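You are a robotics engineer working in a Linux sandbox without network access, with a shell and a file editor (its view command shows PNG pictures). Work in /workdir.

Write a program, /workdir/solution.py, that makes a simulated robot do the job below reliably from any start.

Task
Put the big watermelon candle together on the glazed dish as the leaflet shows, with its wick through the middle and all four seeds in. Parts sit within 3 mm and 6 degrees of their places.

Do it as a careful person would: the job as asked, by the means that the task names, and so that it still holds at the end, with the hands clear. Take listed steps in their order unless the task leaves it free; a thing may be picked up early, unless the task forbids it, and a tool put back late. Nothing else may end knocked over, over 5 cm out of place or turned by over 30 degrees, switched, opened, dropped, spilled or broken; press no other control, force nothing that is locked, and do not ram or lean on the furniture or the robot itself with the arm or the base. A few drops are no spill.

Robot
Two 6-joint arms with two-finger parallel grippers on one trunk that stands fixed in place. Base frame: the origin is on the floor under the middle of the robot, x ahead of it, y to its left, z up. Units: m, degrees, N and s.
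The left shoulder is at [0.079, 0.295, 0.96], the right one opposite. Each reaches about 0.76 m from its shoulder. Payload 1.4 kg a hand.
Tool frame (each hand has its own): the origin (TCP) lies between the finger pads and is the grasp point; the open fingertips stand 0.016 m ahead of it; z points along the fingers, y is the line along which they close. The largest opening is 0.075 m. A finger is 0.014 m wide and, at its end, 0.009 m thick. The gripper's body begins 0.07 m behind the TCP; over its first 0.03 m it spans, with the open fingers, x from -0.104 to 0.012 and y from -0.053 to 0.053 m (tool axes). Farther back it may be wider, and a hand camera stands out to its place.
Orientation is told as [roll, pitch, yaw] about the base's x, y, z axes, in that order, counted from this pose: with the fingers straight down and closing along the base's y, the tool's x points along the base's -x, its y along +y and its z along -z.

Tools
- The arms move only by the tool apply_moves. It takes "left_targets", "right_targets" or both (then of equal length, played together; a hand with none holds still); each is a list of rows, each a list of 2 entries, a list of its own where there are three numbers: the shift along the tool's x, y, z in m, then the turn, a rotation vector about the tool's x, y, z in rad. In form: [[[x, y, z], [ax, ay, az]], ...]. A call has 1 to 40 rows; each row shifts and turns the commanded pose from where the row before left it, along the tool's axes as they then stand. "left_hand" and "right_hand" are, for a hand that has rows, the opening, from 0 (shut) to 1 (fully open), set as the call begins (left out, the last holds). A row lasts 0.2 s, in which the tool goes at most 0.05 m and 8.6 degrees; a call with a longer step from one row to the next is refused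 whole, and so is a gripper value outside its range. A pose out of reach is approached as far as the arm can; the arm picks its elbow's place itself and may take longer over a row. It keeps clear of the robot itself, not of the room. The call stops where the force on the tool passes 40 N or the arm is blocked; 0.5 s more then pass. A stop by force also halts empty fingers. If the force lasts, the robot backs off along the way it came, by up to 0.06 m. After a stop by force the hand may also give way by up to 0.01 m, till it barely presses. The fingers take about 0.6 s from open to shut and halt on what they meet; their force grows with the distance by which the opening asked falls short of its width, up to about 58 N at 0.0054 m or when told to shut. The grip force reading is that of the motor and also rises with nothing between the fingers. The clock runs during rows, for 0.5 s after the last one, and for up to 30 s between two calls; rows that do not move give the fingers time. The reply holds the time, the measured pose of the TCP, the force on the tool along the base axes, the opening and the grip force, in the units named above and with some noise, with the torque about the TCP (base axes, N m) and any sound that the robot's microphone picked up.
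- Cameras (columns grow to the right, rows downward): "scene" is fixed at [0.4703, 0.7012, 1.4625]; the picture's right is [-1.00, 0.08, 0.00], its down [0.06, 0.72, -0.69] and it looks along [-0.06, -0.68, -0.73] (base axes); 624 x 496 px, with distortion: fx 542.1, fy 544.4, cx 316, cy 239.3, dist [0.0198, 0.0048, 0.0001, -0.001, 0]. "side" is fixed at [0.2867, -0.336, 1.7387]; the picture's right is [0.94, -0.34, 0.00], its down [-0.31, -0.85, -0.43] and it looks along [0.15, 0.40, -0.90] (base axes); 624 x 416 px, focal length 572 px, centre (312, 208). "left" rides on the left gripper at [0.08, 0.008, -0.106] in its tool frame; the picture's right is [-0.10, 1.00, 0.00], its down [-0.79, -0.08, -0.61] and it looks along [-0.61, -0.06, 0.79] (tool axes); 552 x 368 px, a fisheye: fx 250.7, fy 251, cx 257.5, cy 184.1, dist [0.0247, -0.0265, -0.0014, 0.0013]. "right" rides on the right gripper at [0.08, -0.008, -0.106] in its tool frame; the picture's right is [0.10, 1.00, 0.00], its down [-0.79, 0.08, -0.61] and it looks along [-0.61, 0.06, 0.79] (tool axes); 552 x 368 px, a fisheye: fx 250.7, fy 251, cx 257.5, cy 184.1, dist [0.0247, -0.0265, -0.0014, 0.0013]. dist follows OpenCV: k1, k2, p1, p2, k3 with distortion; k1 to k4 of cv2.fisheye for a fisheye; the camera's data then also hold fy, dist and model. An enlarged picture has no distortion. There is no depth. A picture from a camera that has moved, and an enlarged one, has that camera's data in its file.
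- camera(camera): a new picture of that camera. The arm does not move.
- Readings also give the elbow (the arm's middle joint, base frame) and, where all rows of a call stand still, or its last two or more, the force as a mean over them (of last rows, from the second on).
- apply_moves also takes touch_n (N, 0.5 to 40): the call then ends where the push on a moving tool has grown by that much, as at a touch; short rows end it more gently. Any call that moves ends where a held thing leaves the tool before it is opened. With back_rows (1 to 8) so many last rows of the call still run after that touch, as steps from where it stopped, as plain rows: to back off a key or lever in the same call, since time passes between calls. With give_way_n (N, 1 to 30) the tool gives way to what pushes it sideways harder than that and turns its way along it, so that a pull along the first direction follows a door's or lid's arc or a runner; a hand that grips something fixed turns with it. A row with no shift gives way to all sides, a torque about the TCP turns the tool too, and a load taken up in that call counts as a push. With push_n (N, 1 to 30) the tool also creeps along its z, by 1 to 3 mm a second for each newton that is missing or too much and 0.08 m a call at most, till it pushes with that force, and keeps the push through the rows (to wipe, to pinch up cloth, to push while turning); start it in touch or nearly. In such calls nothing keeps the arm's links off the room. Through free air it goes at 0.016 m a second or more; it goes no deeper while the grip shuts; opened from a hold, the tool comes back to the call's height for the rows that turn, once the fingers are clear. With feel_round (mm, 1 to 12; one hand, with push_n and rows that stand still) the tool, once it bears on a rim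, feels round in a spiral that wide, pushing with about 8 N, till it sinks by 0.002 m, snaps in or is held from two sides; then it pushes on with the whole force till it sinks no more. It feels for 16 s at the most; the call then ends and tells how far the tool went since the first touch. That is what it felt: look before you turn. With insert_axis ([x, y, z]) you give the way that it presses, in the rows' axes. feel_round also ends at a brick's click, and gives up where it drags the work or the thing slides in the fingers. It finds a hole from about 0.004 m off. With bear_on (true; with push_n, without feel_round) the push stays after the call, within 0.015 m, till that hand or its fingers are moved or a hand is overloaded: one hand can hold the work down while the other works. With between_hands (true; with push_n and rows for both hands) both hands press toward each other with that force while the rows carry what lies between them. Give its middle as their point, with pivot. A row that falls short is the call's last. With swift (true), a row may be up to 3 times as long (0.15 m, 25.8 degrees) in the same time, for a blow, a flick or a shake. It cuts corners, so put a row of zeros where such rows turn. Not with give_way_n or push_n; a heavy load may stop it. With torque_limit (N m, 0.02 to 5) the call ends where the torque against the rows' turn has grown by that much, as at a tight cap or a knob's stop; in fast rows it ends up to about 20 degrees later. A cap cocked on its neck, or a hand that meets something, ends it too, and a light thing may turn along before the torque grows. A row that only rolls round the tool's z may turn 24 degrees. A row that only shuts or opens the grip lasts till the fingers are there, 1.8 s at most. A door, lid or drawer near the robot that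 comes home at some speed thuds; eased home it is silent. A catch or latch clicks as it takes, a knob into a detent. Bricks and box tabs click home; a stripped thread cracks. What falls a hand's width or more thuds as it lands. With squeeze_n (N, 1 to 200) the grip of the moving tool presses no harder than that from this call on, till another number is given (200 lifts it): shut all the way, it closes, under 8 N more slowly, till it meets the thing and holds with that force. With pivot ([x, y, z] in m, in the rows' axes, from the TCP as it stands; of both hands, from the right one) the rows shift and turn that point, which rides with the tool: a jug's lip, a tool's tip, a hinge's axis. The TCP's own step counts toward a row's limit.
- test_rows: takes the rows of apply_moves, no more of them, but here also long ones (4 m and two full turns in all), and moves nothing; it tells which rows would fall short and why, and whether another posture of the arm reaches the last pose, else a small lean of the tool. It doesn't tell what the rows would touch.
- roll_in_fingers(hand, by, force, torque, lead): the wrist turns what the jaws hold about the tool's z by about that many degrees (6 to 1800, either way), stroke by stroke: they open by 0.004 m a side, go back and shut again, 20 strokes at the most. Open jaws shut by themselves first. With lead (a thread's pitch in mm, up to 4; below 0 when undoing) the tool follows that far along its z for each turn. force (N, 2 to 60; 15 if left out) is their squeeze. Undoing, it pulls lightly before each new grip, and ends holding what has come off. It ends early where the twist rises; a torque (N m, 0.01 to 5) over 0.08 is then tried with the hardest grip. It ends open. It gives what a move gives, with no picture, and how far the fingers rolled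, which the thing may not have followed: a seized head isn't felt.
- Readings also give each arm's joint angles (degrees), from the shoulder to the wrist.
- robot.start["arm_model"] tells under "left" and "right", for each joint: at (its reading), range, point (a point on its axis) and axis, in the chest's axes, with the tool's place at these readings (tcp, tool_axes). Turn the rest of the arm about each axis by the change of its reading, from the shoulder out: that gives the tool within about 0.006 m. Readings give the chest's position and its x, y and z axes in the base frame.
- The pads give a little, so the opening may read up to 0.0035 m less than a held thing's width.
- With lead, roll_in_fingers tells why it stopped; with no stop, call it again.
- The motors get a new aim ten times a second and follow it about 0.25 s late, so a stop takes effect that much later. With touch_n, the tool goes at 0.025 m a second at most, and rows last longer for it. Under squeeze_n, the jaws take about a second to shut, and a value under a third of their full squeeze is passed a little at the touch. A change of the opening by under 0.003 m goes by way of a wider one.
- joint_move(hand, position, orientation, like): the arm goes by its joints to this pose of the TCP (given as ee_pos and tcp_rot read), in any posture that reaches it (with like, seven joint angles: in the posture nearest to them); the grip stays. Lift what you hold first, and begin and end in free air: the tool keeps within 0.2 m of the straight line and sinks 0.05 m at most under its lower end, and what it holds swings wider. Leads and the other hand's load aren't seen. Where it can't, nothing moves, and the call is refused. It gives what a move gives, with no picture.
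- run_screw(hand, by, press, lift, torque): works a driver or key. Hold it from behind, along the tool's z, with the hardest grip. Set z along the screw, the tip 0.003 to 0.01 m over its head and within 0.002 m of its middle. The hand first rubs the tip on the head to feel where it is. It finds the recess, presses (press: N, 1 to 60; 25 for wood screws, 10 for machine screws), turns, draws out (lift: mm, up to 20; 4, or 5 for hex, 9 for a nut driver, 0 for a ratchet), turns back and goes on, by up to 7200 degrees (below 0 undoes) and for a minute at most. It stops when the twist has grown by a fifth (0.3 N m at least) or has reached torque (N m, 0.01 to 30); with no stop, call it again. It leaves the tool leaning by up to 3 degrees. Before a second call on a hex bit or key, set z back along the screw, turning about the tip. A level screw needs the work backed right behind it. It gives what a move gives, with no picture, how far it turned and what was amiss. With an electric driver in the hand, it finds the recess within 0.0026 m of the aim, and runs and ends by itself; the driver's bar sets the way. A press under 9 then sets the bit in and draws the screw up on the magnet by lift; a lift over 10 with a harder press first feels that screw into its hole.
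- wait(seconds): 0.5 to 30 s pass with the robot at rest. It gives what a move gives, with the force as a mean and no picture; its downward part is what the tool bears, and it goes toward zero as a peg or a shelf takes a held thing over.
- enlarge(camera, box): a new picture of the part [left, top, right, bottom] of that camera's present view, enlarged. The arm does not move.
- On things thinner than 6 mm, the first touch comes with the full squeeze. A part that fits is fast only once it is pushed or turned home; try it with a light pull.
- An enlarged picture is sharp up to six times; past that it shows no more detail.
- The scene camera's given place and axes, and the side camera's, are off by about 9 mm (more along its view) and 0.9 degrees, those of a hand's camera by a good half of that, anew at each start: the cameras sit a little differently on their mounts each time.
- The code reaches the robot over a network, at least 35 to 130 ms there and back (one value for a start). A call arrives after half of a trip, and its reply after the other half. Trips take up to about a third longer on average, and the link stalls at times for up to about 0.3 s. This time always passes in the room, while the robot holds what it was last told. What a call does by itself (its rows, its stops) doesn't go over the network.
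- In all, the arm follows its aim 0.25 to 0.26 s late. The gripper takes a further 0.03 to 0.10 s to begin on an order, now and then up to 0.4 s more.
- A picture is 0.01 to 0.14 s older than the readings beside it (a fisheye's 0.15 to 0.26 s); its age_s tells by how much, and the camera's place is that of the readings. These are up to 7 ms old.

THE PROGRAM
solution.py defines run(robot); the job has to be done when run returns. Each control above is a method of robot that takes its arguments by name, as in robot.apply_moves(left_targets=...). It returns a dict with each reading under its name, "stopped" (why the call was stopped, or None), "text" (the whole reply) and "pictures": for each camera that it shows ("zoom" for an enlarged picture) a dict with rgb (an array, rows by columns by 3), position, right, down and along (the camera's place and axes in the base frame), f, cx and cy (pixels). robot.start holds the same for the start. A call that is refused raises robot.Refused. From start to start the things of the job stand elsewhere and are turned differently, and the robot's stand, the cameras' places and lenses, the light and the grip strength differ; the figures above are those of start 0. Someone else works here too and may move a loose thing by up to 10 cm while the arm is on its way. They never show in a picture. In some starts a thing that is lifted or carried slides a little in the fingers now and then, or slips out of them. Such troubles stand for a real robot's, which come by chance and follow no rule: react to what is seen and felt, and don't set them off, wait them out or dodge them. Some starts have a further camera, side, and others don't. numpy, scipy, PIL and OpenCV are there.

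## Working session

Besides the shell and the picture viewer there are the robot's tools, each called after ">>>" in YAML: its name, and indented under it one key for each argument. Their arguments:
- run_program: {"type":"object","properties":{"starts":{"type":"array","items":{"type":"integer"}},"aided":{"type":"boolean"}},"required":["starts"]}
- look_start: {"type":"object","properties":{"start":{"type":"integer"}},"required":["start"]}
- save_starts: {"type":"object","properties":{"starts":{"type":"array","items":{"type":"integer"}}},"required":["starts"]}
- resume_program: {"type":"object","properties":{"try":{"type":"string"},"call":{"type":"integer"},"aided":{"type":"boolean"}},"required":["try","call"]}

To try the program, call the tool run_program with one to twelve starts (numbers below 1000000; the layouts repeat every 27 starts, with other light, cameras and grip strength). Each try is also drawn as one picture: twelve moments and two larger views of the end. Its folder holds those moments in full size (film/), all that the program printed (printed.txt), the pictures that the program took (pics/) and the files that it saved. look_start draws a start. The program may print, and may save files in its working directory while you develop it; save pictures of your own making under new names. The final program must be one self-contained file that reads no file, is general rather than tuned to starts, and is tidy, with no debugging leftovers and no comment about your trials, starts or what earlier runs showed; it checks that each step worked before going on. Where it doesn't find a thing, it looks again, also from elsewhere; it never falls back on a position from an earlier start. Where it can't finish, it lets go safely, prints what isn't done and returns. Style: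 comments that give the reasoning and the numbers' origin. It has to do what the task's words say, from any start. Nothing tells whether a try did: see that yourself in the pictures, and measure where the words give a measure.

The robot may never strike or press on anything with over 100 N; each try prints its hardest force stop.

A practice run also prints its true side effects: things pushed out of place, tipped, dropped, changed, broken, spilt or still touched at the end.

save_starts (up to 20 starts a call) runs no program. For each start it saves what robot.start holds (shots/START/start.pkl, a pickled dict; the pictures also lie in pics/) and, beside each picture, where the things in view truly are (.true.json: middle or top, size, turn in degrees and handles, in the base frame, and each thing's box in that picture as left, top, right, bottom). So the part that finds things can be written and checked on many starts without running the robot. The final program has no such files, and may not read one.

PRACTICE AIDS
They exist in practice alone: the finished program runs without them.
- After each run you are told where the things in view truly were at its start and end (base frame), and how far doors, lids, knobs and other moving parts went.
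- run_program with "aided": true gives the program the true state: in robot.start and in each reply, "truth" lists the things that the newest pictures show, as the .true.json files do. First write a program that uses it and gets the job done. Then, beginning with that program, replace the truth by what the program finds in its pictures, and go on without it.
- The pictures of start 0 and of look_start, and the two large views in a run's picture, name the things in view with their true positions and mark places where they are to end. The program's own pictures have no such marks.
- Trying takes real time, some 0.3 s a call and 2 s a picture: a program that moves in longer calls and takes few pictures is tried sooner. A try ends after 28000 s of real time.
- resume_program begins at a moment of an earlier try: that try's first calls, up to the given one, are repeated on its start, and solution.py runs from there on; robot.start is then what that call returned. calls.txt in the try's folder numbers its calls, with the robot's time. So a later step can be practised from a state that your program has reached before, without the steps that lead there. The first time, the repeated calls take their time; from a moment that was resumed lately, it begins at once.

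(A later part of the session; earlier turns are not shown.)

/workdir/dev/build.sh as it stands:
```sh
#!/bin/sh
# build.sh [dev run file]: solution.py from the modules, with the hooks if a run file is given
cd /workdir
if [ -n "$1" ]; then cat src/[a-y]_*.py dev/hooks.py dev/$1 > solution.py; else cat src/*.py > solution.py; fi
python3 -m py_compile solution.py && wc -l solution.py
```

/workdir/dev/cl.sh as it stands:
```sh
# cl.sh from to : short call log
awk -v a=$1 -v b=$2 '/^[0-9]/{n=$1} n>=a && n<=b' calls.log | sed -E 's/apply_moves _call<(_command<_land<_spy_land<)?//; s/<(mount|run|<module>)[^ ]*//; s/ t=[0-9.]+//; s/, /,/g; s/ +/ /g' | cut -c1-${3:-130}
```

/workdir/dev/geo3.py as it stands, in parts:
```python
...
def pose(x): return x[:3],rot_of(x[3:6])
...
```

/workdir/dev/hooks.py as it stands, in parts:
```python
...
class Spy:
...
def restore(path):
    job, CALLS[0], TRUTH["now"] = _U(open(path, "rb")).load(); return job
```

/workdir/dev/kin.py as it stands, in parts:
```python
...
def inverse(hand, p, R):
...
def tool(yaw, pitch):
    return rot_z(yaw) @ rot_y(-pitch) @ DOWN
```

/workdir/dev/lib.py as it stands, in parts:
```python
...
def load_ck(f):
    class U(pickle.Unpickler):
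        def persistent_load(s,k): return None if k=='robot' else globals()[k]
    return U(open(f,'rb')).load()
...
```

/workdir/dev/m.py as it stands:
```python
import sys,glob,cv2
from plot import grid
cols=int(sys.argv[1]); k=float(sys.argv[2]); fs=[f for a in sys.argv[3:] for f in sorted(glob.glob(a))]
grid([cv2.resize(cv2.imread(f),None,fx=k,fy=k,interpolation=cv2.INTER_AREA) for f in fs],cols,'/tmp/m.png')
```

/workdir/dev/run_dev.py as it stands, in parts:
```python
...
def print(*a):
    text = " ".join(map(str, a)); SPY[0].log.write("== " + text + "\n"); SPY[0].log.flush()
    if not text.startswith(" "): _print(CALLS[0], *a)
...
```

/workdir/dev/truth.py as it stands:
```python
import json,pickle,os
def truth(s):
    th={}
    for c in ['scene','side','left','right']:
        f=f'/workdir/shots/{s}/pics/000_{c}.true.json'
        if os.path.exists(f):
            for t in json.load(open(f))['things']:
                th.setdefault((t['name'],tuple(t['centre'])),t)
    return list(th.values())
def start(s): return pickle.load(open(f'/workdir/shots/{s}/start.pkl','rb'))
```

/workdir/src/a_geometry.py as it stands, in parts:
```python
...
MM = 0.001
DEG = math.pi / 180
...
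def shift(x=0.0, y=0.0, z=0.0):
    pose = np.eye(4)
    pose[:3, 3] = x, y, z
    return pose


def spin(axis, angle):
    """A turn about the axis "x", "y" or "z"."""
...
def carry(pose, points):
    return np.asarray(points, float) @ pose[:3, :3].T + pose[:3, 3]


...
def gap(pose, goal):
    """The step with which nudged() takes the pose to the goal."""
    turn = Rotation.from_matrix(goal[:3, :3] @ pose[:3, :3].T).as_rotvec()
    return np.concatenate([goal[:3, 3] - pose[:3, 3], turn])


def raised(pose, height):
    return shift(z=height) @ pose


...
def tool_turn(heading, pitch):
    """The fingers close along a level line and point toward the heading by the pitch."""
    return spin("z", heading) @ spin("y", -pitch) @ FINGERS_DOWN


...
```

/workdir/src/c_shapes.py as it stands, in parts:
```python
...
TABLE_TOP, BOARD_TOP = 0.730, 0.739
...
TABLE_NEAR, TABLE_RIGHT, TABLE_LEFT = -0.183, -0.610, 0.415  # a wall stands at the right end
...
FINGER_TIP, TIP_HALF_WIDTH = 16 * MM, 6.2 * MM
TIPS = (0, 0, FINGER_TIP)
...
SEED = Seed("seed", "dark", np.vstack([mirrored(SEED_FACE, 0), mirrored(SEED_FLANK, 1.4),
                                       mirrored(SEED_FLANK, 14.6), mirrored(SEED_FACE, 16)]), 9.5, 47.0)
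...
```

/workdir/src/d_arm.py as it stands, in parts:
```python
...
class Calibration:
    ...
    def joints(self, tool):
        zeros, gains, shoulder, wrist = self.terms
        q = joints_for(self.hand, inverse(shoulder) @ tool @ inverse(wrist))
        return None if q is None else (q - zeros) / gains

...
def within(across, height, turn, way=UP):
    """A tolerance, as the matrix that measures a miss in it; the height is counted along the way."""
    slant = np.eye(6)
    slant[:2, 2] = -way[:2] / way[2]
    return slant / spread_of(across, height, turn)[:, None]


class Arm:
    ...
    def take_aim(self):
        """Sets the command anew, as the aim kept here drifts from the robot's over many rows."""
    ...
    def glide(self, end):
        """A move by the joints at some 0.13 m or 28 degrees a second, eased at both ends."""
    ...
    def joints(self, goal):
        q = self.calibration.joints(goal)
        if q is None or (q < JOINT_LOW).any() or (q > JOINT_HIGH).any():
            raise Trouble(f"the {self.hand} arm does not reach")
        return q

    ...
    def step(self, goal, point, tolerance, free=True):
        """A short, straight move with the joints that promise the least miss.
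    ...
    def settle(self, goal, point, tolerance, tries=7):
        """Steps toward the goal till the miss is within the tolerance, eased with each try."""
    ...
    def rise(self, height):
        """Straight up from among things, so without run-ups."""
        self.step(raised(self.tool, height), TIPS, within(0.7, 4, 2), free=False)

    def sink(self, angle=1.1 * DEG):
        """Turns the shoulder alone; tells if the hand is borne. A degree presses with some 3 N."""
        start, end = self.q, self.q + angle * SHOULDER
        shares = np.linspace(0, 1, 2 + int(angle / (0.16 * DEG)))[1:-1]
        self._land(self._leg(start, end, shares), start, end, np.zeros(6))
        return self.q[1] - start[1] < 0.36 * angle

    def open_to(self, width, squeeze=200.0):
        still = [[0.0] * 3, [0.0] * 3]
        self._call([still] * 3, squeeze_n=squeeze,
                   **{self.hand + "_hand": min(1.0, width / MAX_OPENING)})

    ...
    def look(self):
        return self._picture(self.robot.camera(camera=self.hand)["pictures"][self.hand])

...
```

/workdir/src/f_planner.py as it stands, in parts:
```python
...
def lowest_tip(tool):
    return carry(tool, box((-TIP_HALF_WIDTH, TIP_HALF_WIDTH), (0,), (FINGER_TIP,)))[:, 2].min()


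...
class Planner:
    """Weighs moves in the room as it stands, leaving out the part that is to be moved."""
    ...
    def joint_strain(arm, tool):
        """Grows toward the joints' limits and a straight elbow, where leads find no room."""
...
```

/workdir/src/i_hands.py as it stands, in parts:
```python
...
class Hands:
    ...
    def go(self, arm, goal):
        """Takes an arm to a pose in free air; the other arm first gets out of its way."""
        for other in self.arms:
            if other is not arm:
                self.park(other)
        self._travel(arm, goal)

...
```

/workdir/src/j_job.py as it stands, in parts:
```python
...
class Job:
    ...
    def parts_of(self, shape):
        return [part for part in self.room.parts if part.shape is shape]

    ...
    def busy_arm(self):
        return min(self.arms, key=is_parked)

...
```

```bash
cd /workdir/runs/026_start22 && sh ../../dev/cl.sh 296 470 150 | grep -v "^ turn" | grep -v "glide<_travel" | cut -c1-120 | awk 'NR<=150'; ls ck_*
```

```text
296 open_to<take<move_one<_spy_move<advance left n=3 p=[0.283,0.3904,1.0019] F=[0.7,1.0,1.2] w=0.0309 g=0.0 
301 camera look<look<_close_in<take<move_one<_spy_move 
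302 step<settle left n=16 p=[0.7016,0.1473,0.7553] F=[3.9,-0.7,-0.2] w=0.0309 g=0.0 
303 step<settle left n=15 p=[0.6988,0.148,0.7475] F=[0.2,-0.8,0.1] w=0.0309 g=0.2 
304 sink<_close_in left n=9 p=[0.6987,0.1482,0.747] F=[-2.3,0.7,1.9] w=0.0309 g=0.2 
305 open_to<take<move_one<_spy_move<advance left n=3 p=[0.6988,0.148,0.7472] F=[-0.9,0.2,0.8] w=0.0127 g=25.8 
306 step<rise left n=13 p=[0.6995,0.1481,0.7685] F=[4.9,-0.8,-1.4] w=0.0127 g=26.2 
310 step<reaches left n=12 p=[0.4109,-0.0734,0.7594] F=[-0.6,-1.0,0.0] w=0.0126 g=25.9 
311 sink<_lower left n=10 p=[0.4097,-0.0726,0.7558] F=[-0.8,-0.1,1.4] w=0.0126 g=25.7 
312 sink<_lower left n=10 p=[0.41,-0.0728,0.7555] F=[-2.5,1.4,3.5] w=0.0126 g=26.0 
313 open_to<withdraw<let_go<put_down<move_one left n=3 p=[0.4098,-0.0729,0.7556] F=[-1.0,1.0,1.6] w=0.0218 g=0.1 
314 step<rise left n=14 p=[0.4111,-0.0735,0.7765] F=[0.2,-0.6,-0.1] w=0.0218 g=0.1 
315 open_to<views<examine<bring_map_up_to_date<advance left n=3 p=[0.4111,-0.0735,0.7765] F=[0.5,-0.4,-0.7] w=0.0747 g=0
318 camera look<look<examine<bring_map_up_to_date<advance<_spy_advance 
319 enlarge zoom<examine<bring_map_up_to_date<advance<_spy_advance<build 
== move seed
320 joint_move take_aim<take<move_one<_spy_move<advance<_spy_advance 
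321 open_to<take<move_one<_spy_move<advance left n=3 p=[0.4049,-0.0616,0.8084] F=[0.5,-0.3,0.0] w=0.0238 g=0.1 
324 camera look<look<_close_in<take<move_one<_spy_move 
325 enlarge zoom<_close_in<take<move_one<_spy_move<advance 
== the seed is not where it was seen
326 joint_move take_aim<recover<advance<_spy_advance<build 
327 open_to<withdraw<recover<advance<_spy_advance left n=3 p=[0.4089,-0.0724,0.7866] F=[0.9,-0.8,-0.8] w=0.0327 g=0.1 
328 joint_move take_aim<recover<advance<_spy_advance<build 
329 open_to<views<examine<bring_map_up_to_date<advance left n=3 p=[0.4089,-0.0724,0.7866] F=[-0.8,-0.4,0.6] w=0.0749 g=0
332 camera look<look<examine<bring_map_up_to_date<advance<_spy_advance 
333 enlarge zoom<examine<bring_map_up_to_date<advance<_spy_advance<build 
== move seed
334 joint_move take_aim<take<move_one<_spy_move<advance<_spy_advance 
335 open_to<take<move_one<_spy_move<advance right n=3 p=[0.2805,-0.3729,1.001] F=[0.1,0.5,-0.4] w=0.0301 g=0.0 
339 camera look<look<_close_in<take<move_one<_spy_move 
340 enlarge zoom<_close_in<take<move_one<_spy_move<advance 
== the fingers have no room round the seed as it is now seen
341 joint_move take_aim<recover<advance<_spy_advance<build 
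342 joint_move take_aim<recover<advance<_spy_advance<build 
343 open_to<withdraw<recover<advance<_spy_advance right n=3 p=[0.4039,-0.0685,0.7813] F=[0.2,-0.1,-0.8] w=0.039 g=0.0 
344 step<rise right n=11 p=[0.4038,-0.0683,0.7914] F=[1.2,2.0,-1.2] w=0.039 g=0.1 
== move seed
345 joint_move take_aim<take<move_one<_spy_move<advance<_spy_advance 
346 open_to<take<move_one<_spy_move<advance right n=3 p=[0.4038,-0.0688,0.7914] F=[0.1,0.6,-0.3] w=0.0302 g=0.1 
349 camera look<look<_close_in<take<move_one<_spy_move 
350 enlarge zoom<_close_in<take<move_one<_spy_move<advance 
351 step<settle right n=16 p=[0.4031,-0.0685,0.7616] F=[-0.9,-2.0,0.6] w=0.0302 g=0.1 
352 step<settle right n=12 p=[0.4027,-0.0679,0.7615] F=[-2.8,-0.4,1.3] w=0.0301 g=0.1 
353 step<settle right n=12 p=[0.4028,-0.0679,0.7615] F=[-1.3,0.1,0.6] w=0.0301 g=0.0 
354 enlarge zoom<_close_in<take<move_one<_spy_move<advance 
355 step<settle right n=12 p=[0.4029,-0.068,0.7614] F=[-1.8,0.7,1.5] w=0.0301 g=0.1 
356 sink<_close_in right n=9 p=[0.4027,-0.0679,0.7612] F=[-1.3,-0.3,2.3] w=0.0301 g=0.0 
357 open_to<take<move_one<_spy_move<advance right n=3 p=[0.4025,-0.0668,0.7632] F=[-1.9,0.4,1.4] w=0.0002 g=22.5 
== the fingers shut to 0.2 mm on the seed
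358 joint_move take_aim<recover<advance<_spy_advance<build 
359 joint_move take_aim<recover<advance<_spy_advance<build 
360 open_to<withdraw<recover<advance<_spy_advance right n=3 p=[0.4021,-0.0663,0.7636] F=[-0.8,-0.3,0.2] w=0.0099 g=0.0 
361 step<rise right n=14 p=[0.4027,-0.0665,0.7921] F=[1.7,1.6,0.2] w=0.0099 g=0.1 
362 open_to<views<examine<bring_map_up_to_date<advance right n=3 p=[0.4026,-0.0663,0.792] F=[0.9,1.7,-0.1] w=0.0749 g=0.
366 camera look<look<examine<bring_map_up_to_date<advance<_spy_advance 
367 enlarge zoom<examine<bring_map_up_to_date<advance<_spy_advance<build 
== move seed
368 joint_move take_aim<take<move_one<_spy_move<advance<_spy_advance 
369 open_to<take<move_one<_spy_move<advance right n=3 p=[0.4082,-0.0805,0.8082] F=[1.8,0.4,0.6] w=0.0306 g=0.1 
372 camera look<look<_close_in<take<move_one<_spy_move 
373 enlarge zoom<_close_in<take<move_one<_spy_move<advance 
374 step<settle right n=13 p=[0.4042,-0.0746,0.7616] F=[0.0,1.6,1.0] w=0.0306 g=0.1 
375 step<settle right n=12 p=[0.4045,-0.0749,0.7615] F=[-0.6,1.9,1.8] w=0.0303 g=0.1 
376 enlarge zoom<_close_in<take<move_one<_spy_move<advance 
377 step<settle right n=12 p=[0.4045,-0.0752,0.7615] F=[-1.0,1.5,2.6] w=0.0303 g=0.1 
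378 step<settle right n=12 p=[0.4046,-0.0754,0.7614] F=[-1.0,3.1,2.3] w=0.0303 g=0.1 
379 sink<_close_in right n=9 p=[0.4042,-0.0754,0.7612] F=[-2.0,-1.6,2.4] w=0.0303 g=0.0 
380 open_to<take<move_one<_spy_move<advance right n=3 p=[0.4051,-0.0756,0.7649] F=[-1.3,1.2,4.6] w=0.0072 g=40.8 
== the fingers shut to 7.2 mm on the seed
381 joint_move take_aim<recover<advance<_spy_advance<build 
382 joint_move take_aim<recover<advance<_spy_advance<build 
383 open_to<withdraw<recover<advance<_spy_advance right n=3 p=[0.4054,-0.0758,0.7662] F=[1.9,2.2,-0.1] w=0.016 g=0.0 
384 step<rise right n=12 p=[0.405,-0.0774,0.7783] F=[1.1,1.2,-0.9] w=0.016 g=0.0 
385 open_to<views<examine<bring_map_up_to_date<advance right n=3 p=[0.4051,-0.0776,0.7784] F=[1.2,1.4,-0.9] w=0.0749 g=0
388 camera look<look<examine<bring_map_up_to_date<advance<_spy_advance 
389 enlarge zoom<examine<bring_map_up_to_date<advance<_spy_advance<build 
== move seed
390 joint_move take_aim<take<move_one<_spy_move<advance<_spy_advance 
391 open_to<take<move_one<_spy_move<advance right n=3 p=[0.4088,-0.0851,0.8109] F=[-0.2,0.4,1.2] w=0.0296 g=0.2 
394 camera look<look<_close_in<take<move_one<_spy_move 
395 enlarge zoom<_close_in<take<move_one<_spy_move<advance 
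396 step<settle right n=16 p=[0.4097,-0.0813,0.7543] F=[0.1,-0.4,-0.2] w=0.0294 g=0.0 
397 enlarge zoom<_close_in<take<move_one<_spy_move<advance 
398 sink<_close_in right n=9 p=[0.4095,-0.0813,0.754] F=[-3.0,0.0,3.1] w=0.0294 g=0.0 
399 open_to<take<move_one<_spy_move<advance right n=3 p=[0.4101,-0.0811,0.7541] F=[-2.5,-0.5,0.0] w=0.0133 g=31.5 
400 step<rise right n=14 p=[0.4099,-0.0816,0.7753] F=[-1.1,0.5,-0.2] w=0.0133 g=31.1 
404 step<reaches right n=11 p=[0.4304,-0.2252,0.7561] F=[0.5,0.0,-0.3] w=0.0133 g=31.0 
405 sink<_lower right n=10 p=[0.4299,-0.2255,0.7554] F=[-1.2,0.4,2.1] w=0.0133 g=30.8 
406 open_to<withdraw<let_go<put_down<move_one right n=3 p=[0.4262,-0.2251,0.7558] F=[0.4,1.4,2.0] w=0.022 g=0.0 
407 step<rise right n=14 p=[0.427,-0.225,0.7749] F=[2.2,1.0,-0.4] w=0.022 g=0.1 
408 open_to<views<examine<bring_map_up_to_date<advance right n=3 p=[0.4268,-0.225,0.7749] F=[0.9,1.6,-0.9] w=0.075 g=0.0
411 camera look<look<examine<bring_map_up_to_date<advance<_spy_advance 
412 enlarge zoom<examine<bring_map_up_to_date<advance<_spy_advance<build 
== move seed
413 joint_move take_aim<take<move_one<_spy_move<advance<_spy_advance 
414 open_to<take<move_one<_spy_move<advance right n=3 p=[0.433,-0.221,0.8096] F=[0.3,0.1,-0.3] w=0.0305 g=0.0 
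417 camera look<look<_close_in<take<move_one<_spy_move 
418 enlarge zoom<_close_in<take<move_one<_spy_move<advance 
419 step<settle right n=15 p=[0.4281,-0.2311,0.7588] F=[0.1,-1.4,3.3] w=0.0306 g=0.1 
420 step<settle right n=14 p=[0.4283,-0.2309,0.7593] F=[2.3,-2.4,3.8] w=0.0305 g=0.6 
421 step<settle right n=16 p=[0.4284,-0.2306,0.759] F=[-0.3,-1.8,2.6] w=0.0306 g=0.6 
422 step<settle right n=12 p=[0.4282,-0.2308,0.7593] F=[0.1,-0.9,5.0] w=0.0306 g=0.5 
423 step<settle right n=16 p=[0.4285,-0.2306,0.7591] F=[-0.7,-2.9,2.7] w=0.0306 g=0.5 
424 step<settle right n=15 p=[0.4292,-0.2306,0.7593] F=[-2.7,-0.9,5.1] w=0.0306 g=1.1 
425 step<settle right n=16 p=[0.4292,-0.2302,0.7592] F=[-0.3,-1.9,5.5] w=0.0306 g=0.4 
== the right arm does not come to its aim
426 joint_move take_aim<recover<advance<_spy_advance<build 
427 joint_move take_aim<recover<advance<_spy_advance<build 
428 open_to<withdraw<recover<advance<_spy_advance right n=3 p=[0.4295,-0.2307,0.7601] F=[-0.5,0.5,0.1] w=0.0393 g=0.1 
429 step<rise right n=13 p=[0.4301,-0.2305,0.7702] F=[1.0,-0.8,-0.6] w=0.0393 g=0.0 
== move seed
430 joint_move take_aim<take<move_one<_spy_move<advance<_spy_advance 
431 open_to<take<move_one<_spy_move<advance right n=3 p=[0.4302,-0.2307,0.7703] F=[0.0,0.3,-0.3] w=0.0303 g=0.1 
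435 camera look<look<_close_in<take<move_one<_spy_move 
436 enlarge zoom<_close_in<take<move_one<_spy_move<advance 
437 step<settle right n=17 p=[0.4298,-0.2281,0.7555] F=[-0.4,-0.8,3.1] w=0.0304 g=0.1 
438 step<settle right n=12 p=[0.4298,-0.2287,0.7556] F=[-0.5,-3.2,3.7] w=0.0304 g=0.7 
439 step<settle right n=12 p=[0.4297,-0.2285,0.7555] F=[-1.5,-2.4,3.9] w=0.0304 g=0.7 
440 step<settle right n=12 p=[0.4294,-0.2283,0.7553] F=[-1.7,-2.0,4.7] w=0.0307 g=0.8 
441 enlarge zoom<_close_in<take<move_one<_spy_move<advance 
442 step<settle right n=12 p=[0.4298,-0.2275,0.7548] F=[-1.9,-0.9,3.6] w=0.0305 g=0.5 
443 sink<_close_in right n=9 p=[0.4296,-0.2275,0.7546] F=[-1.9,-1.7,5.5] w=0.0305 g=0.5 
444 open_to<take<move_one<_spy_move<advance right n=3 p=[0.4318,-0.2248,0.7591] F=[-1.3,-1.9,5.2] w=0.0072 g=32.0 
== the fingers shut to 7.2 mm on the seed
445 joint_move take_aim<recover<advance<_spy_advance<build 
446 joint_move take_aim<recover<advance<_spy_advance<build 
447 open_to<withdraw<recover<advance<_spy_advance right n=3 p=[0.4321,-0.2244,0.7602] F=[-0.2,-0.4,-0.2] w=0.0162 g=0.1 
448 step<rise right n=13 p=[0.4332,-0.2239,0.7725] F=[0.2,-0.7,0.0] w=0.0162 g=0.1 
449 open_to<views<examine<bring_map_up_to_date<advance right n=3 p=[0.4332,-0.223,0.7724] F=[0.8,-1.2,-1.1] w=0.0745 g=0
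452 camera look<look<examine<bring_map_up_to_date<advance<_spy_advance 
453 enlarge zoom<examine<bring_map_up_to_date<advance<_spy_advance<build 
== move seed
454 joint_move take_aim<take<move_one<_spy_move<advance<_spy_advance 
455 open_to<take<move_one<_spy_move<advance right n=3 p=[0.4324,-0.2156,0.8062] F=[-0.1,0.1,-0.1] w=0.031 g=0.0 
458 camera look<look<_close_in<take<move_one<_spy_move 
459 enlarge zoom<_close_in<take<move_one<_spy_move<advance 
460 step<settle right n=13 p=[0.4318,-0.2197,0.7726] F=[0.5,1.0,0.0] w=0.031 g=0.2 
461 step<settle right n=17 p=[0.4316,-0.2211,0.7556] F=[-0.1,-1.2,1.5] w=0.0307 g=0.1 
462 step<settle right n=12 p=[0.4321,-0.2209,0.7554] F=[-2.0,-1.9,4.0] w=0.0306 g=0.0 
463 enlarge zoom<_close_in<take<move_one<_spy_move<advance 
464 step<settle right n=12 p=[0.432,-0.221,0.7554] F=[-1.2,-0.5,1.2] w=0.0307 g=0.0 
465 sink<_close_in right n=9 p=[0.4319,-0.2208,0.7553] F=[-1.3,-1.1,3.4] w=0.0307 g=0.2 
466 open_to<take<move_one<_spy_move<advance right n=3 p=[0.4331,-0.2208,0.7553] F=[0.0,-0.3,1.6] w=0.0134 g=31.4 
467 step<rise right n=14 p=[0.4347,-0.2209,0.7765] F=[0.4,-0.9,-0.7] w=0.0134 g=30.8 
ck_0051.pkl
ck_0081.pkl
ck_0108.pkl
ck_0144.pkl
ck_0151.pkl
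ck_0204.pkl
ck_0248.pkl
ck_0271.pkl
ck_0294.pkl
ck_0314.pkl
ck_0325.pkl
ck_0340.pkl
ck_0357.pkl
ck_0380.pkl
ck_0407.pkl
ck_0425.pkl
ck_0444.pkl
ck_0475.pkl
ck_0503.pkl
ck_0509.pkl
```

```bash
cd /workdir/dev; python3 m.py 5 0.46 '../runs/026_start22/fit_03[1-9]*seed*.jpg' '../runs/026_start22/fit_04[0-6]*seed*.jpg'; cat > q2.py <<'E'
from lib import *
R='/workdir/runs/026_start22/'
for c in (314,325,340,357,380,407,425,444,475):
    job,n,T=load_ck(R+f'ck_{c:04d}.pkl'); a=job.busy_arm(); t=a.tool
    s=[p for p in job.parts_of(SEED) if p.base is None][0]
    print(c,a.hand,'tool',t[:3,3]/MM,'z',t[:3,2],'x',t[:3,0],'y',t[:3,1],'tip %.1f'%(lowest_tip(t)/MM),'open %.1f'%(a.opening/MM))
    print('    seed',s.middle/MM,'x',s.pose[:3,0],'z',s.pose[:3,2], 'in tool', carry(inverse(t),s.middle)/MM, 'board', job.room.board/MM)
    print('    ',[(x['centre'],x['tilt'],x['yaw']) for x in T if 'seed' in x['name'] and x['centre'][2]<.8])
E
OMP_NUM_THREADS=1 python3 q2.py
```

```text
314 left tool [406.11 -77.12 775.17] z [ 0.37 -0.63 -0.68] x [-0.34  0.59 -0.73] y [0.87 0.5  0.  ] tip 759.7 open 21.8
    seed [409.4  -82.32 743.49] x [0.83 0.56 0.04] z [-0.56  0.83 -0.05] in tool [19.03  0.19 26.06] board [534.4   21.68 739.  ]
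     [([0.704, 0.147, 0.733], 90, 91.0)]
325 left tool [406.72 -80.06 784.41] z [ 0.35  0.03 -0.93] x [-0.93 -0.06 -0.36] y [-0.07  1.    0.01] tip 767.3 open 23.8
    seed [406.93 -80.05 746.96] x [-1.   -0.07  0.03] z [ 0.03 -0.01  1.  ] in tool [13.11 -0.45 35.08] board [534.4   21.68 739.  ]
     [([0.408, -0.076, 0.742], 90, 29.0)]
340 right tool [402.57 -73.58 777.42] z [ 0.3  -0.46 -0.84] x [ 0.44 -0.71  0.55] y [-0.85 -0.53 -0.01] tip 760.6 open 30.1
    seed [406.58 -83.59 741.14] x [-0.83 -0.46 -0.31] z [-0.49  0.87  0.03] in tool [-11.04   2.2   36.13] board [534.4   21.68 739.  ]
     [([0.408, -0.076, 0.742], 90, 29.0)]
357 right tool [402.14 -71.68 759.74] z [ 0.25 -0.42 -0.88] x [ 0.44 -0.76  0.48] y [-0.86 -0.5  -0.  ] tip 742.7 open 0.2
    seed [407.92 -84.87 740.96] x [-0.83 -0.46 -0.31] z [-0.49  0.87  0.02] in tool [ 3.44  1.74 23.35] board [534.4   21.68 739.  ]
     [([0.408, -0.076, 0.742], 90, 29.0)]
380 right tool [404.73 -80.47 761.54] z [ 0.23 -0.42 -0.88] x [ 0.46 -0.75  0.48] y [-0.86 -0.51  0.02] tip 744.5 open 7.2
    seed [408.66 -90.04 742.22] x [-0.82 -0.47 -0.33] z [-0.5   0.86  0.02] in tool [-0.32  1.03 21.89] board [534.4   21.68 739.  ]
     [([0.409, -0.081, 0.742], 90, 30.0)]
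407 right tool [ 429.3  -230.78  774.93] z [-0.01  0.02 -1.  ] x [-0.08 -1.   -0.01] y [-1.    0.08  0.02] tip 758.8 open 22.0
    seed [ 433.4  -226.32  742.18] x [ 0.93 -0.06 -0.37] z [-0.07 -1.   -0.01] in tool [-4.3  -4.23 32.76] board [534.4   21.68 739.  ]
     [([0.41, -0.083, 0.742], 90, 26.0)]
425 right tool [ 427.67 -239.65  761.84] z [ 0.06  0.62 -0.78] x [0.06 0.78 0.62] y [ 1.   -0.08  0.02] tip 745.5 open 30.6
    seed [ 430.18 -227.28  741.94] x [ 0.94 -0.06 -0.34] z [-0.07 -1.   -0.01] in tool [-2.64  1.17 23.39] board [534.4   21.68 739.  ]
     [([0.43, -0.219, 0.742], 90, 176.0)]
444 right tool [ 430.33 -233.58  761.79] z [ 0.04  0.51 -0.86] x [0.06 0.86 0.51] y [ 1.   -0.07  0.  ] tip 744.9 open 7.2
    seed [ 430.97 -226.04  741.84] x [ 0.94 -0.06 -0.34] z [-0.06 -1.    0.  ] in tool [-3.61  0.08 21.03] board [534.4   21.68 739.  ]
     [([0.43, -0.218, 0.742], 90, 176.0)]
475 right tool [393.19 121.46 783.17] z [ 0.79 -0.01 -0.62] x [-0.62 -0.01 -0.79] y [ 0.01  1.   -0.01] tip 768.4 open 22.6
    seed [409.4  121.68 747.28] x [ 0.31  0.95 -0.04] z [ 0.14 -0.    0.99] in tool [18.23  0.8  34.9 ] board [534.4   21.68 739.  ]
     [([0.432, -0.214, 0.742], 90, 163.0)]
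```

View /tmp/m.png

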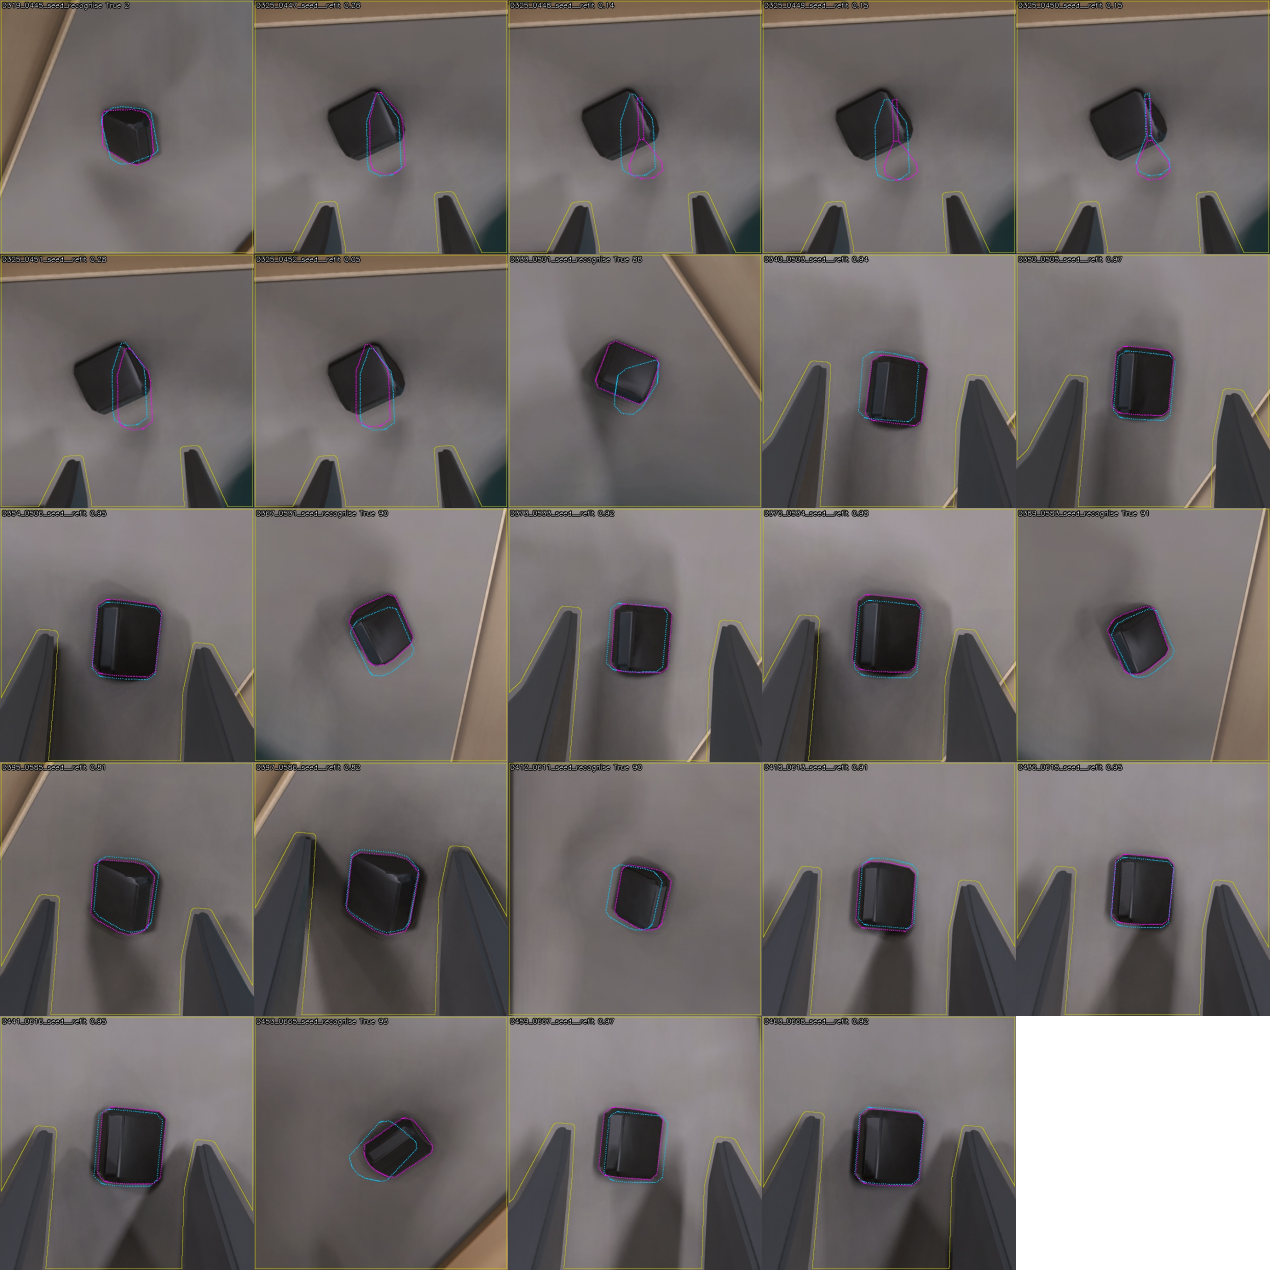

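```bash
cd /workdir/dev; cat > run_probe.py <<'E'
RESUME = "/workdir/runs/026_start2/ck_0051.pkl"
_print = print
def probe(job, arm, tool, n=8):
    arm.glide(arm.joints(raised(tool, 0.012)))
    arm.settle(tool, TIPS, within(1, 2, 1.2))
    for k in range(n):
        if arm.sink(0.8 * DEG): return arm.tool
    return None
@guarded
def run(robot):
    robot = Spy(robot); job = restore(RESUME); arm = job.arms[0]; b = job.room.board; out = []
    arm.take_aim(); arm.open_to(0.002)
    place = b + [-0.09, 0.20, 0]
    job.hands.go(arm, shift(*place + [0, 0, 0.08]) @ tool_turn(0, 0))
    for h, p, r in [(0, 0, 0), (0, 15, 0), (0, 30, 0), (80, -12, 0), (80, -20, 0), (80, -28, 0), (80, -35, 0), (80, -42, 0), (80, -48, 0), (80, 0, 15), (80, 0, 30), (80, 0, 42), (80, 0, 52)]:
        t = shift(*place) @ tool_turn(h * DEG, p * DEG) @ spin("x", r * DEG)
        t = raised(t, BOARD_TOP + (0.008 if p > -30 else 0.022) - lowest_tip(t))
        if arm.calibration.joints(t) is None or Planner.joint_strain(arm, t) == math.inf:
            t = shift(*place) @ tool_turn(-h * DEG, p * DEG) @ spin("x", -r * DEG); t = raised(t, BOARD_TOP + (0.008 if p > -30 else 0.022) - lowest_tip(t))
        try:
            arm.glide(arm.joints(raised(t, 0.04))); job.hands.look(arm); c = probe(job, arm, t)
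        except Trouble as e: print(h, p, r, e); continue
        if c is not None:
            down = -c[2, :3]; print("flat", h, p, r, "down in tool", np.round(down, 3).tolist(), "support %.1f" % ((c[2, 3] - BOARD_TOP) / MM), "tip %.1f" % ((lowest_tip(c) - BOARD_TOP) / MM))
        arm.rise(0.03)
    edge = b[0] + TABLE_NEAR; y = b[1] + 0.375
    for h, ds in ((0, (0, 4, 7, 10, 13, 16, 20, 24, 28, 32, 37)), (90, (0, 2, 4, 6, 8, 10, 12, 15))):
        arm.glide(arm.joints(shift(edge, y, 0.82) @ tool_turn(h * DEG, 0))); job.hands.look(arm)
        for d in ds:
            t = shift(edge - d * MM, y, TABLE_TOP + FINGER_TIP + 0.004) @ tool_turn(h * DEG, 0)
            arm.glide(arm.joints(raised(t, 0.012))); arm.settle(t, TIPS, within(1, 2, 1.2)); c = None
            for k in range(9):
                goal = raised(t, -(k + 1) * 0.005); leads = arm.leads.copy()
                arm.step(goal, TIPS, within(0.5, 1.5, 1.5), free=False); arm.leads = leads
                if gap(goal, arm.tool)[2] > 5 * MM: c = arm.tool; break
            if c is not None: print("edge", h, d, "edge in tool", carry(inverse(c), [edge, c[1, 3], TABLE_TOP]) / MM, "tilt", np.round(c[2, :2] / DEG, 1))
            else: print("edge", h, d, "free")
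            arm.rise(t[2, 3] + 0.01 - arm.tool[2, 3])
E
cd ..; sh dev/build.sh run_probe.py
```

```text
2561 solution.py
```

>>> resume_program:
  try: "026_start2"
  call: 51
  aided: true

```text
start 2: the program ran to its end; ended at 900 s after 270 calls; force stops 0; side effects: melon pith on the floor; picture: runs/027_start2/film.png
truly, at the start (base frame, m): wax rind shell middle [0.603, 0.164, 0.761], turned 162.0 degrees; wax pith shell middle [0.443, 0.241, 0.763], turned -171.0 degrees; short wick middle [0.512, 0.04, 0.773], turned -111.0 degrees; wax melon heart middle [0.631, -0.139, 0.766], turned 7.0 degrees; wax seed middle [0.512, 0.107, 0.747], turned -100.0 degrees; wax seed middle [0.545, -0.268, 0.747], turned -75.0 degrees; wax seed middle [0.552, -0.3, 0.747], turned -41.0 degrees; wax seed middle [0.646, -0.332, 0.747], turned -105.0 degrees; glazed candle dish middle [0.485, -0.07, 0.749], turned -90.0 degrees; melon board middle [0.535, -0.07, 0.737], turned -90.0 degrees
truly, at the end (base frame, m): wax rind shell middle [0.603, 0.164, 0.761], turned 162.0 degrees; wax pith shell middle [0.343, 0.728, 0.031], turned 114.0 degrees; short wick middle [0.512, 0.04, 0.773], turned -111.0 degrees; wax melon heart middle [0.631, -0.139, 0.766], turned 7.0 degrees; wax seed middle [0.512, 0.108, 0.747], turned -100.0 degrees; wax seed middle [0.545, -0.267, 0.747], turned -75.0 degrees; wax seed middle [0.552, -0.3, 0.747], turned -41.0 degrees; wax seed middle [0.646, -0.332, 0.747], turned -105.0 degrees; glazed candle dish middle [0.485, -0.07, 0.749], turned -90.0 degrees; melon board middle [0.535, -0.07, 0.737], turned -90.0 degrees
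flat 0 0 0 down in tool [-0.016, -0.004, 1.0] support 16.6 tip 0.5
flat 0 15 0 down in tool [0.237, -0.014, 0.971] support 17.4 tip 0.4
flat 0 30 0 down in tool [0.484, -0.01, 0.875] support 17.3 tip 0.3
80 -12 0 the left arm does not come to its aim
80 -20 0 the left arm does not come to its aim
80 -28 0 the left arm does not come to its aim
flat 80 -35 0 down in tool [-0.577, -0.002, 0.817] support 37.5 tip 20.8
80 -42 0 the left arm does not follow its command
80 -48 0 the left arm does not follow its command
flat 80 0 15 down in tool [-0.009, 0.241, 0.971] support 17.6 tip 2.0
80 0 30 the left arm does not come to its aim
flat 80 0 42 down in tool [-0.024, 0.661, 0.75] support 16.1 tip 4.0
flat 80 0 52 down in tool [-0.01, 0.802, 0.597] support 14.9 tip 5.3
edge 0 0 edge in tool [ 2.   0.1 16.1] tilt [-0.2 -0.3]
edge 0 4 edge in tool [-5.6  0.1 16. ] tilt [ 1.  -0.4]
edge 0 7 edge in tool [-5.7  0.  16. ] tilt [ 0.  -0.3]
edge 0 10 edge in tool [-9.7 -0.1  4. ] tilt [ 0.5 -0.2]
edge 0 13 edge in tool [-11.   -0.1   4. ] tilt [ 0.4 -0.5]
edge 0 16 edge in tool [-17.1  -0.1   4.2] tilt [ 1.1 -0.1]
edge 0 20 edge in tool [-20.8  -0.1   4. ] tilt [ 1.1 -0.2]
edge 0 24 edge in tool [-22.5  -0.1   3.8] tilt [ 0.8 -0.5]
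edge 0 28 edge in tool [-26.   -0.3   3.6] tilt [ 0.3 -0.2]
edge 0 32 edge in tool [-30.2  -0.    3.5] tilt [ 0.7 -0.2]
edge 0 37 edge in tool [-35.1  -0.6 -14.2] tilt [ 0.5 -0. ]
edge 90 0 edge in tool [ 0.   1.2 16. ] tilt [-0.2  0.2]
edge 90 2 edge in tool [-0.  -1.3 15.7] tilt [0.1 0.4]
edge 90 4 edge in tool [-0.  -4.9 15.8] tilt [0.1 0.6]
edge 90 6 edge in tool [-0.  -6.2 15.8] tilt [0.  0.3]
edge 90 8 edge in tool [-0.1 -7.4 15.8] tilt [0.4 0.4]
edge 90 10 edge in tool [-0.  -8.2 15.8] tilt [0.1 0.3]
edge 90 12 edge in tool [  0.  -10.5   3.7] tilt [0.  0.6]
edge 90 15 edge in tool [  0.1 -13.5 -11.8] tilt [0.3 0.7]
```

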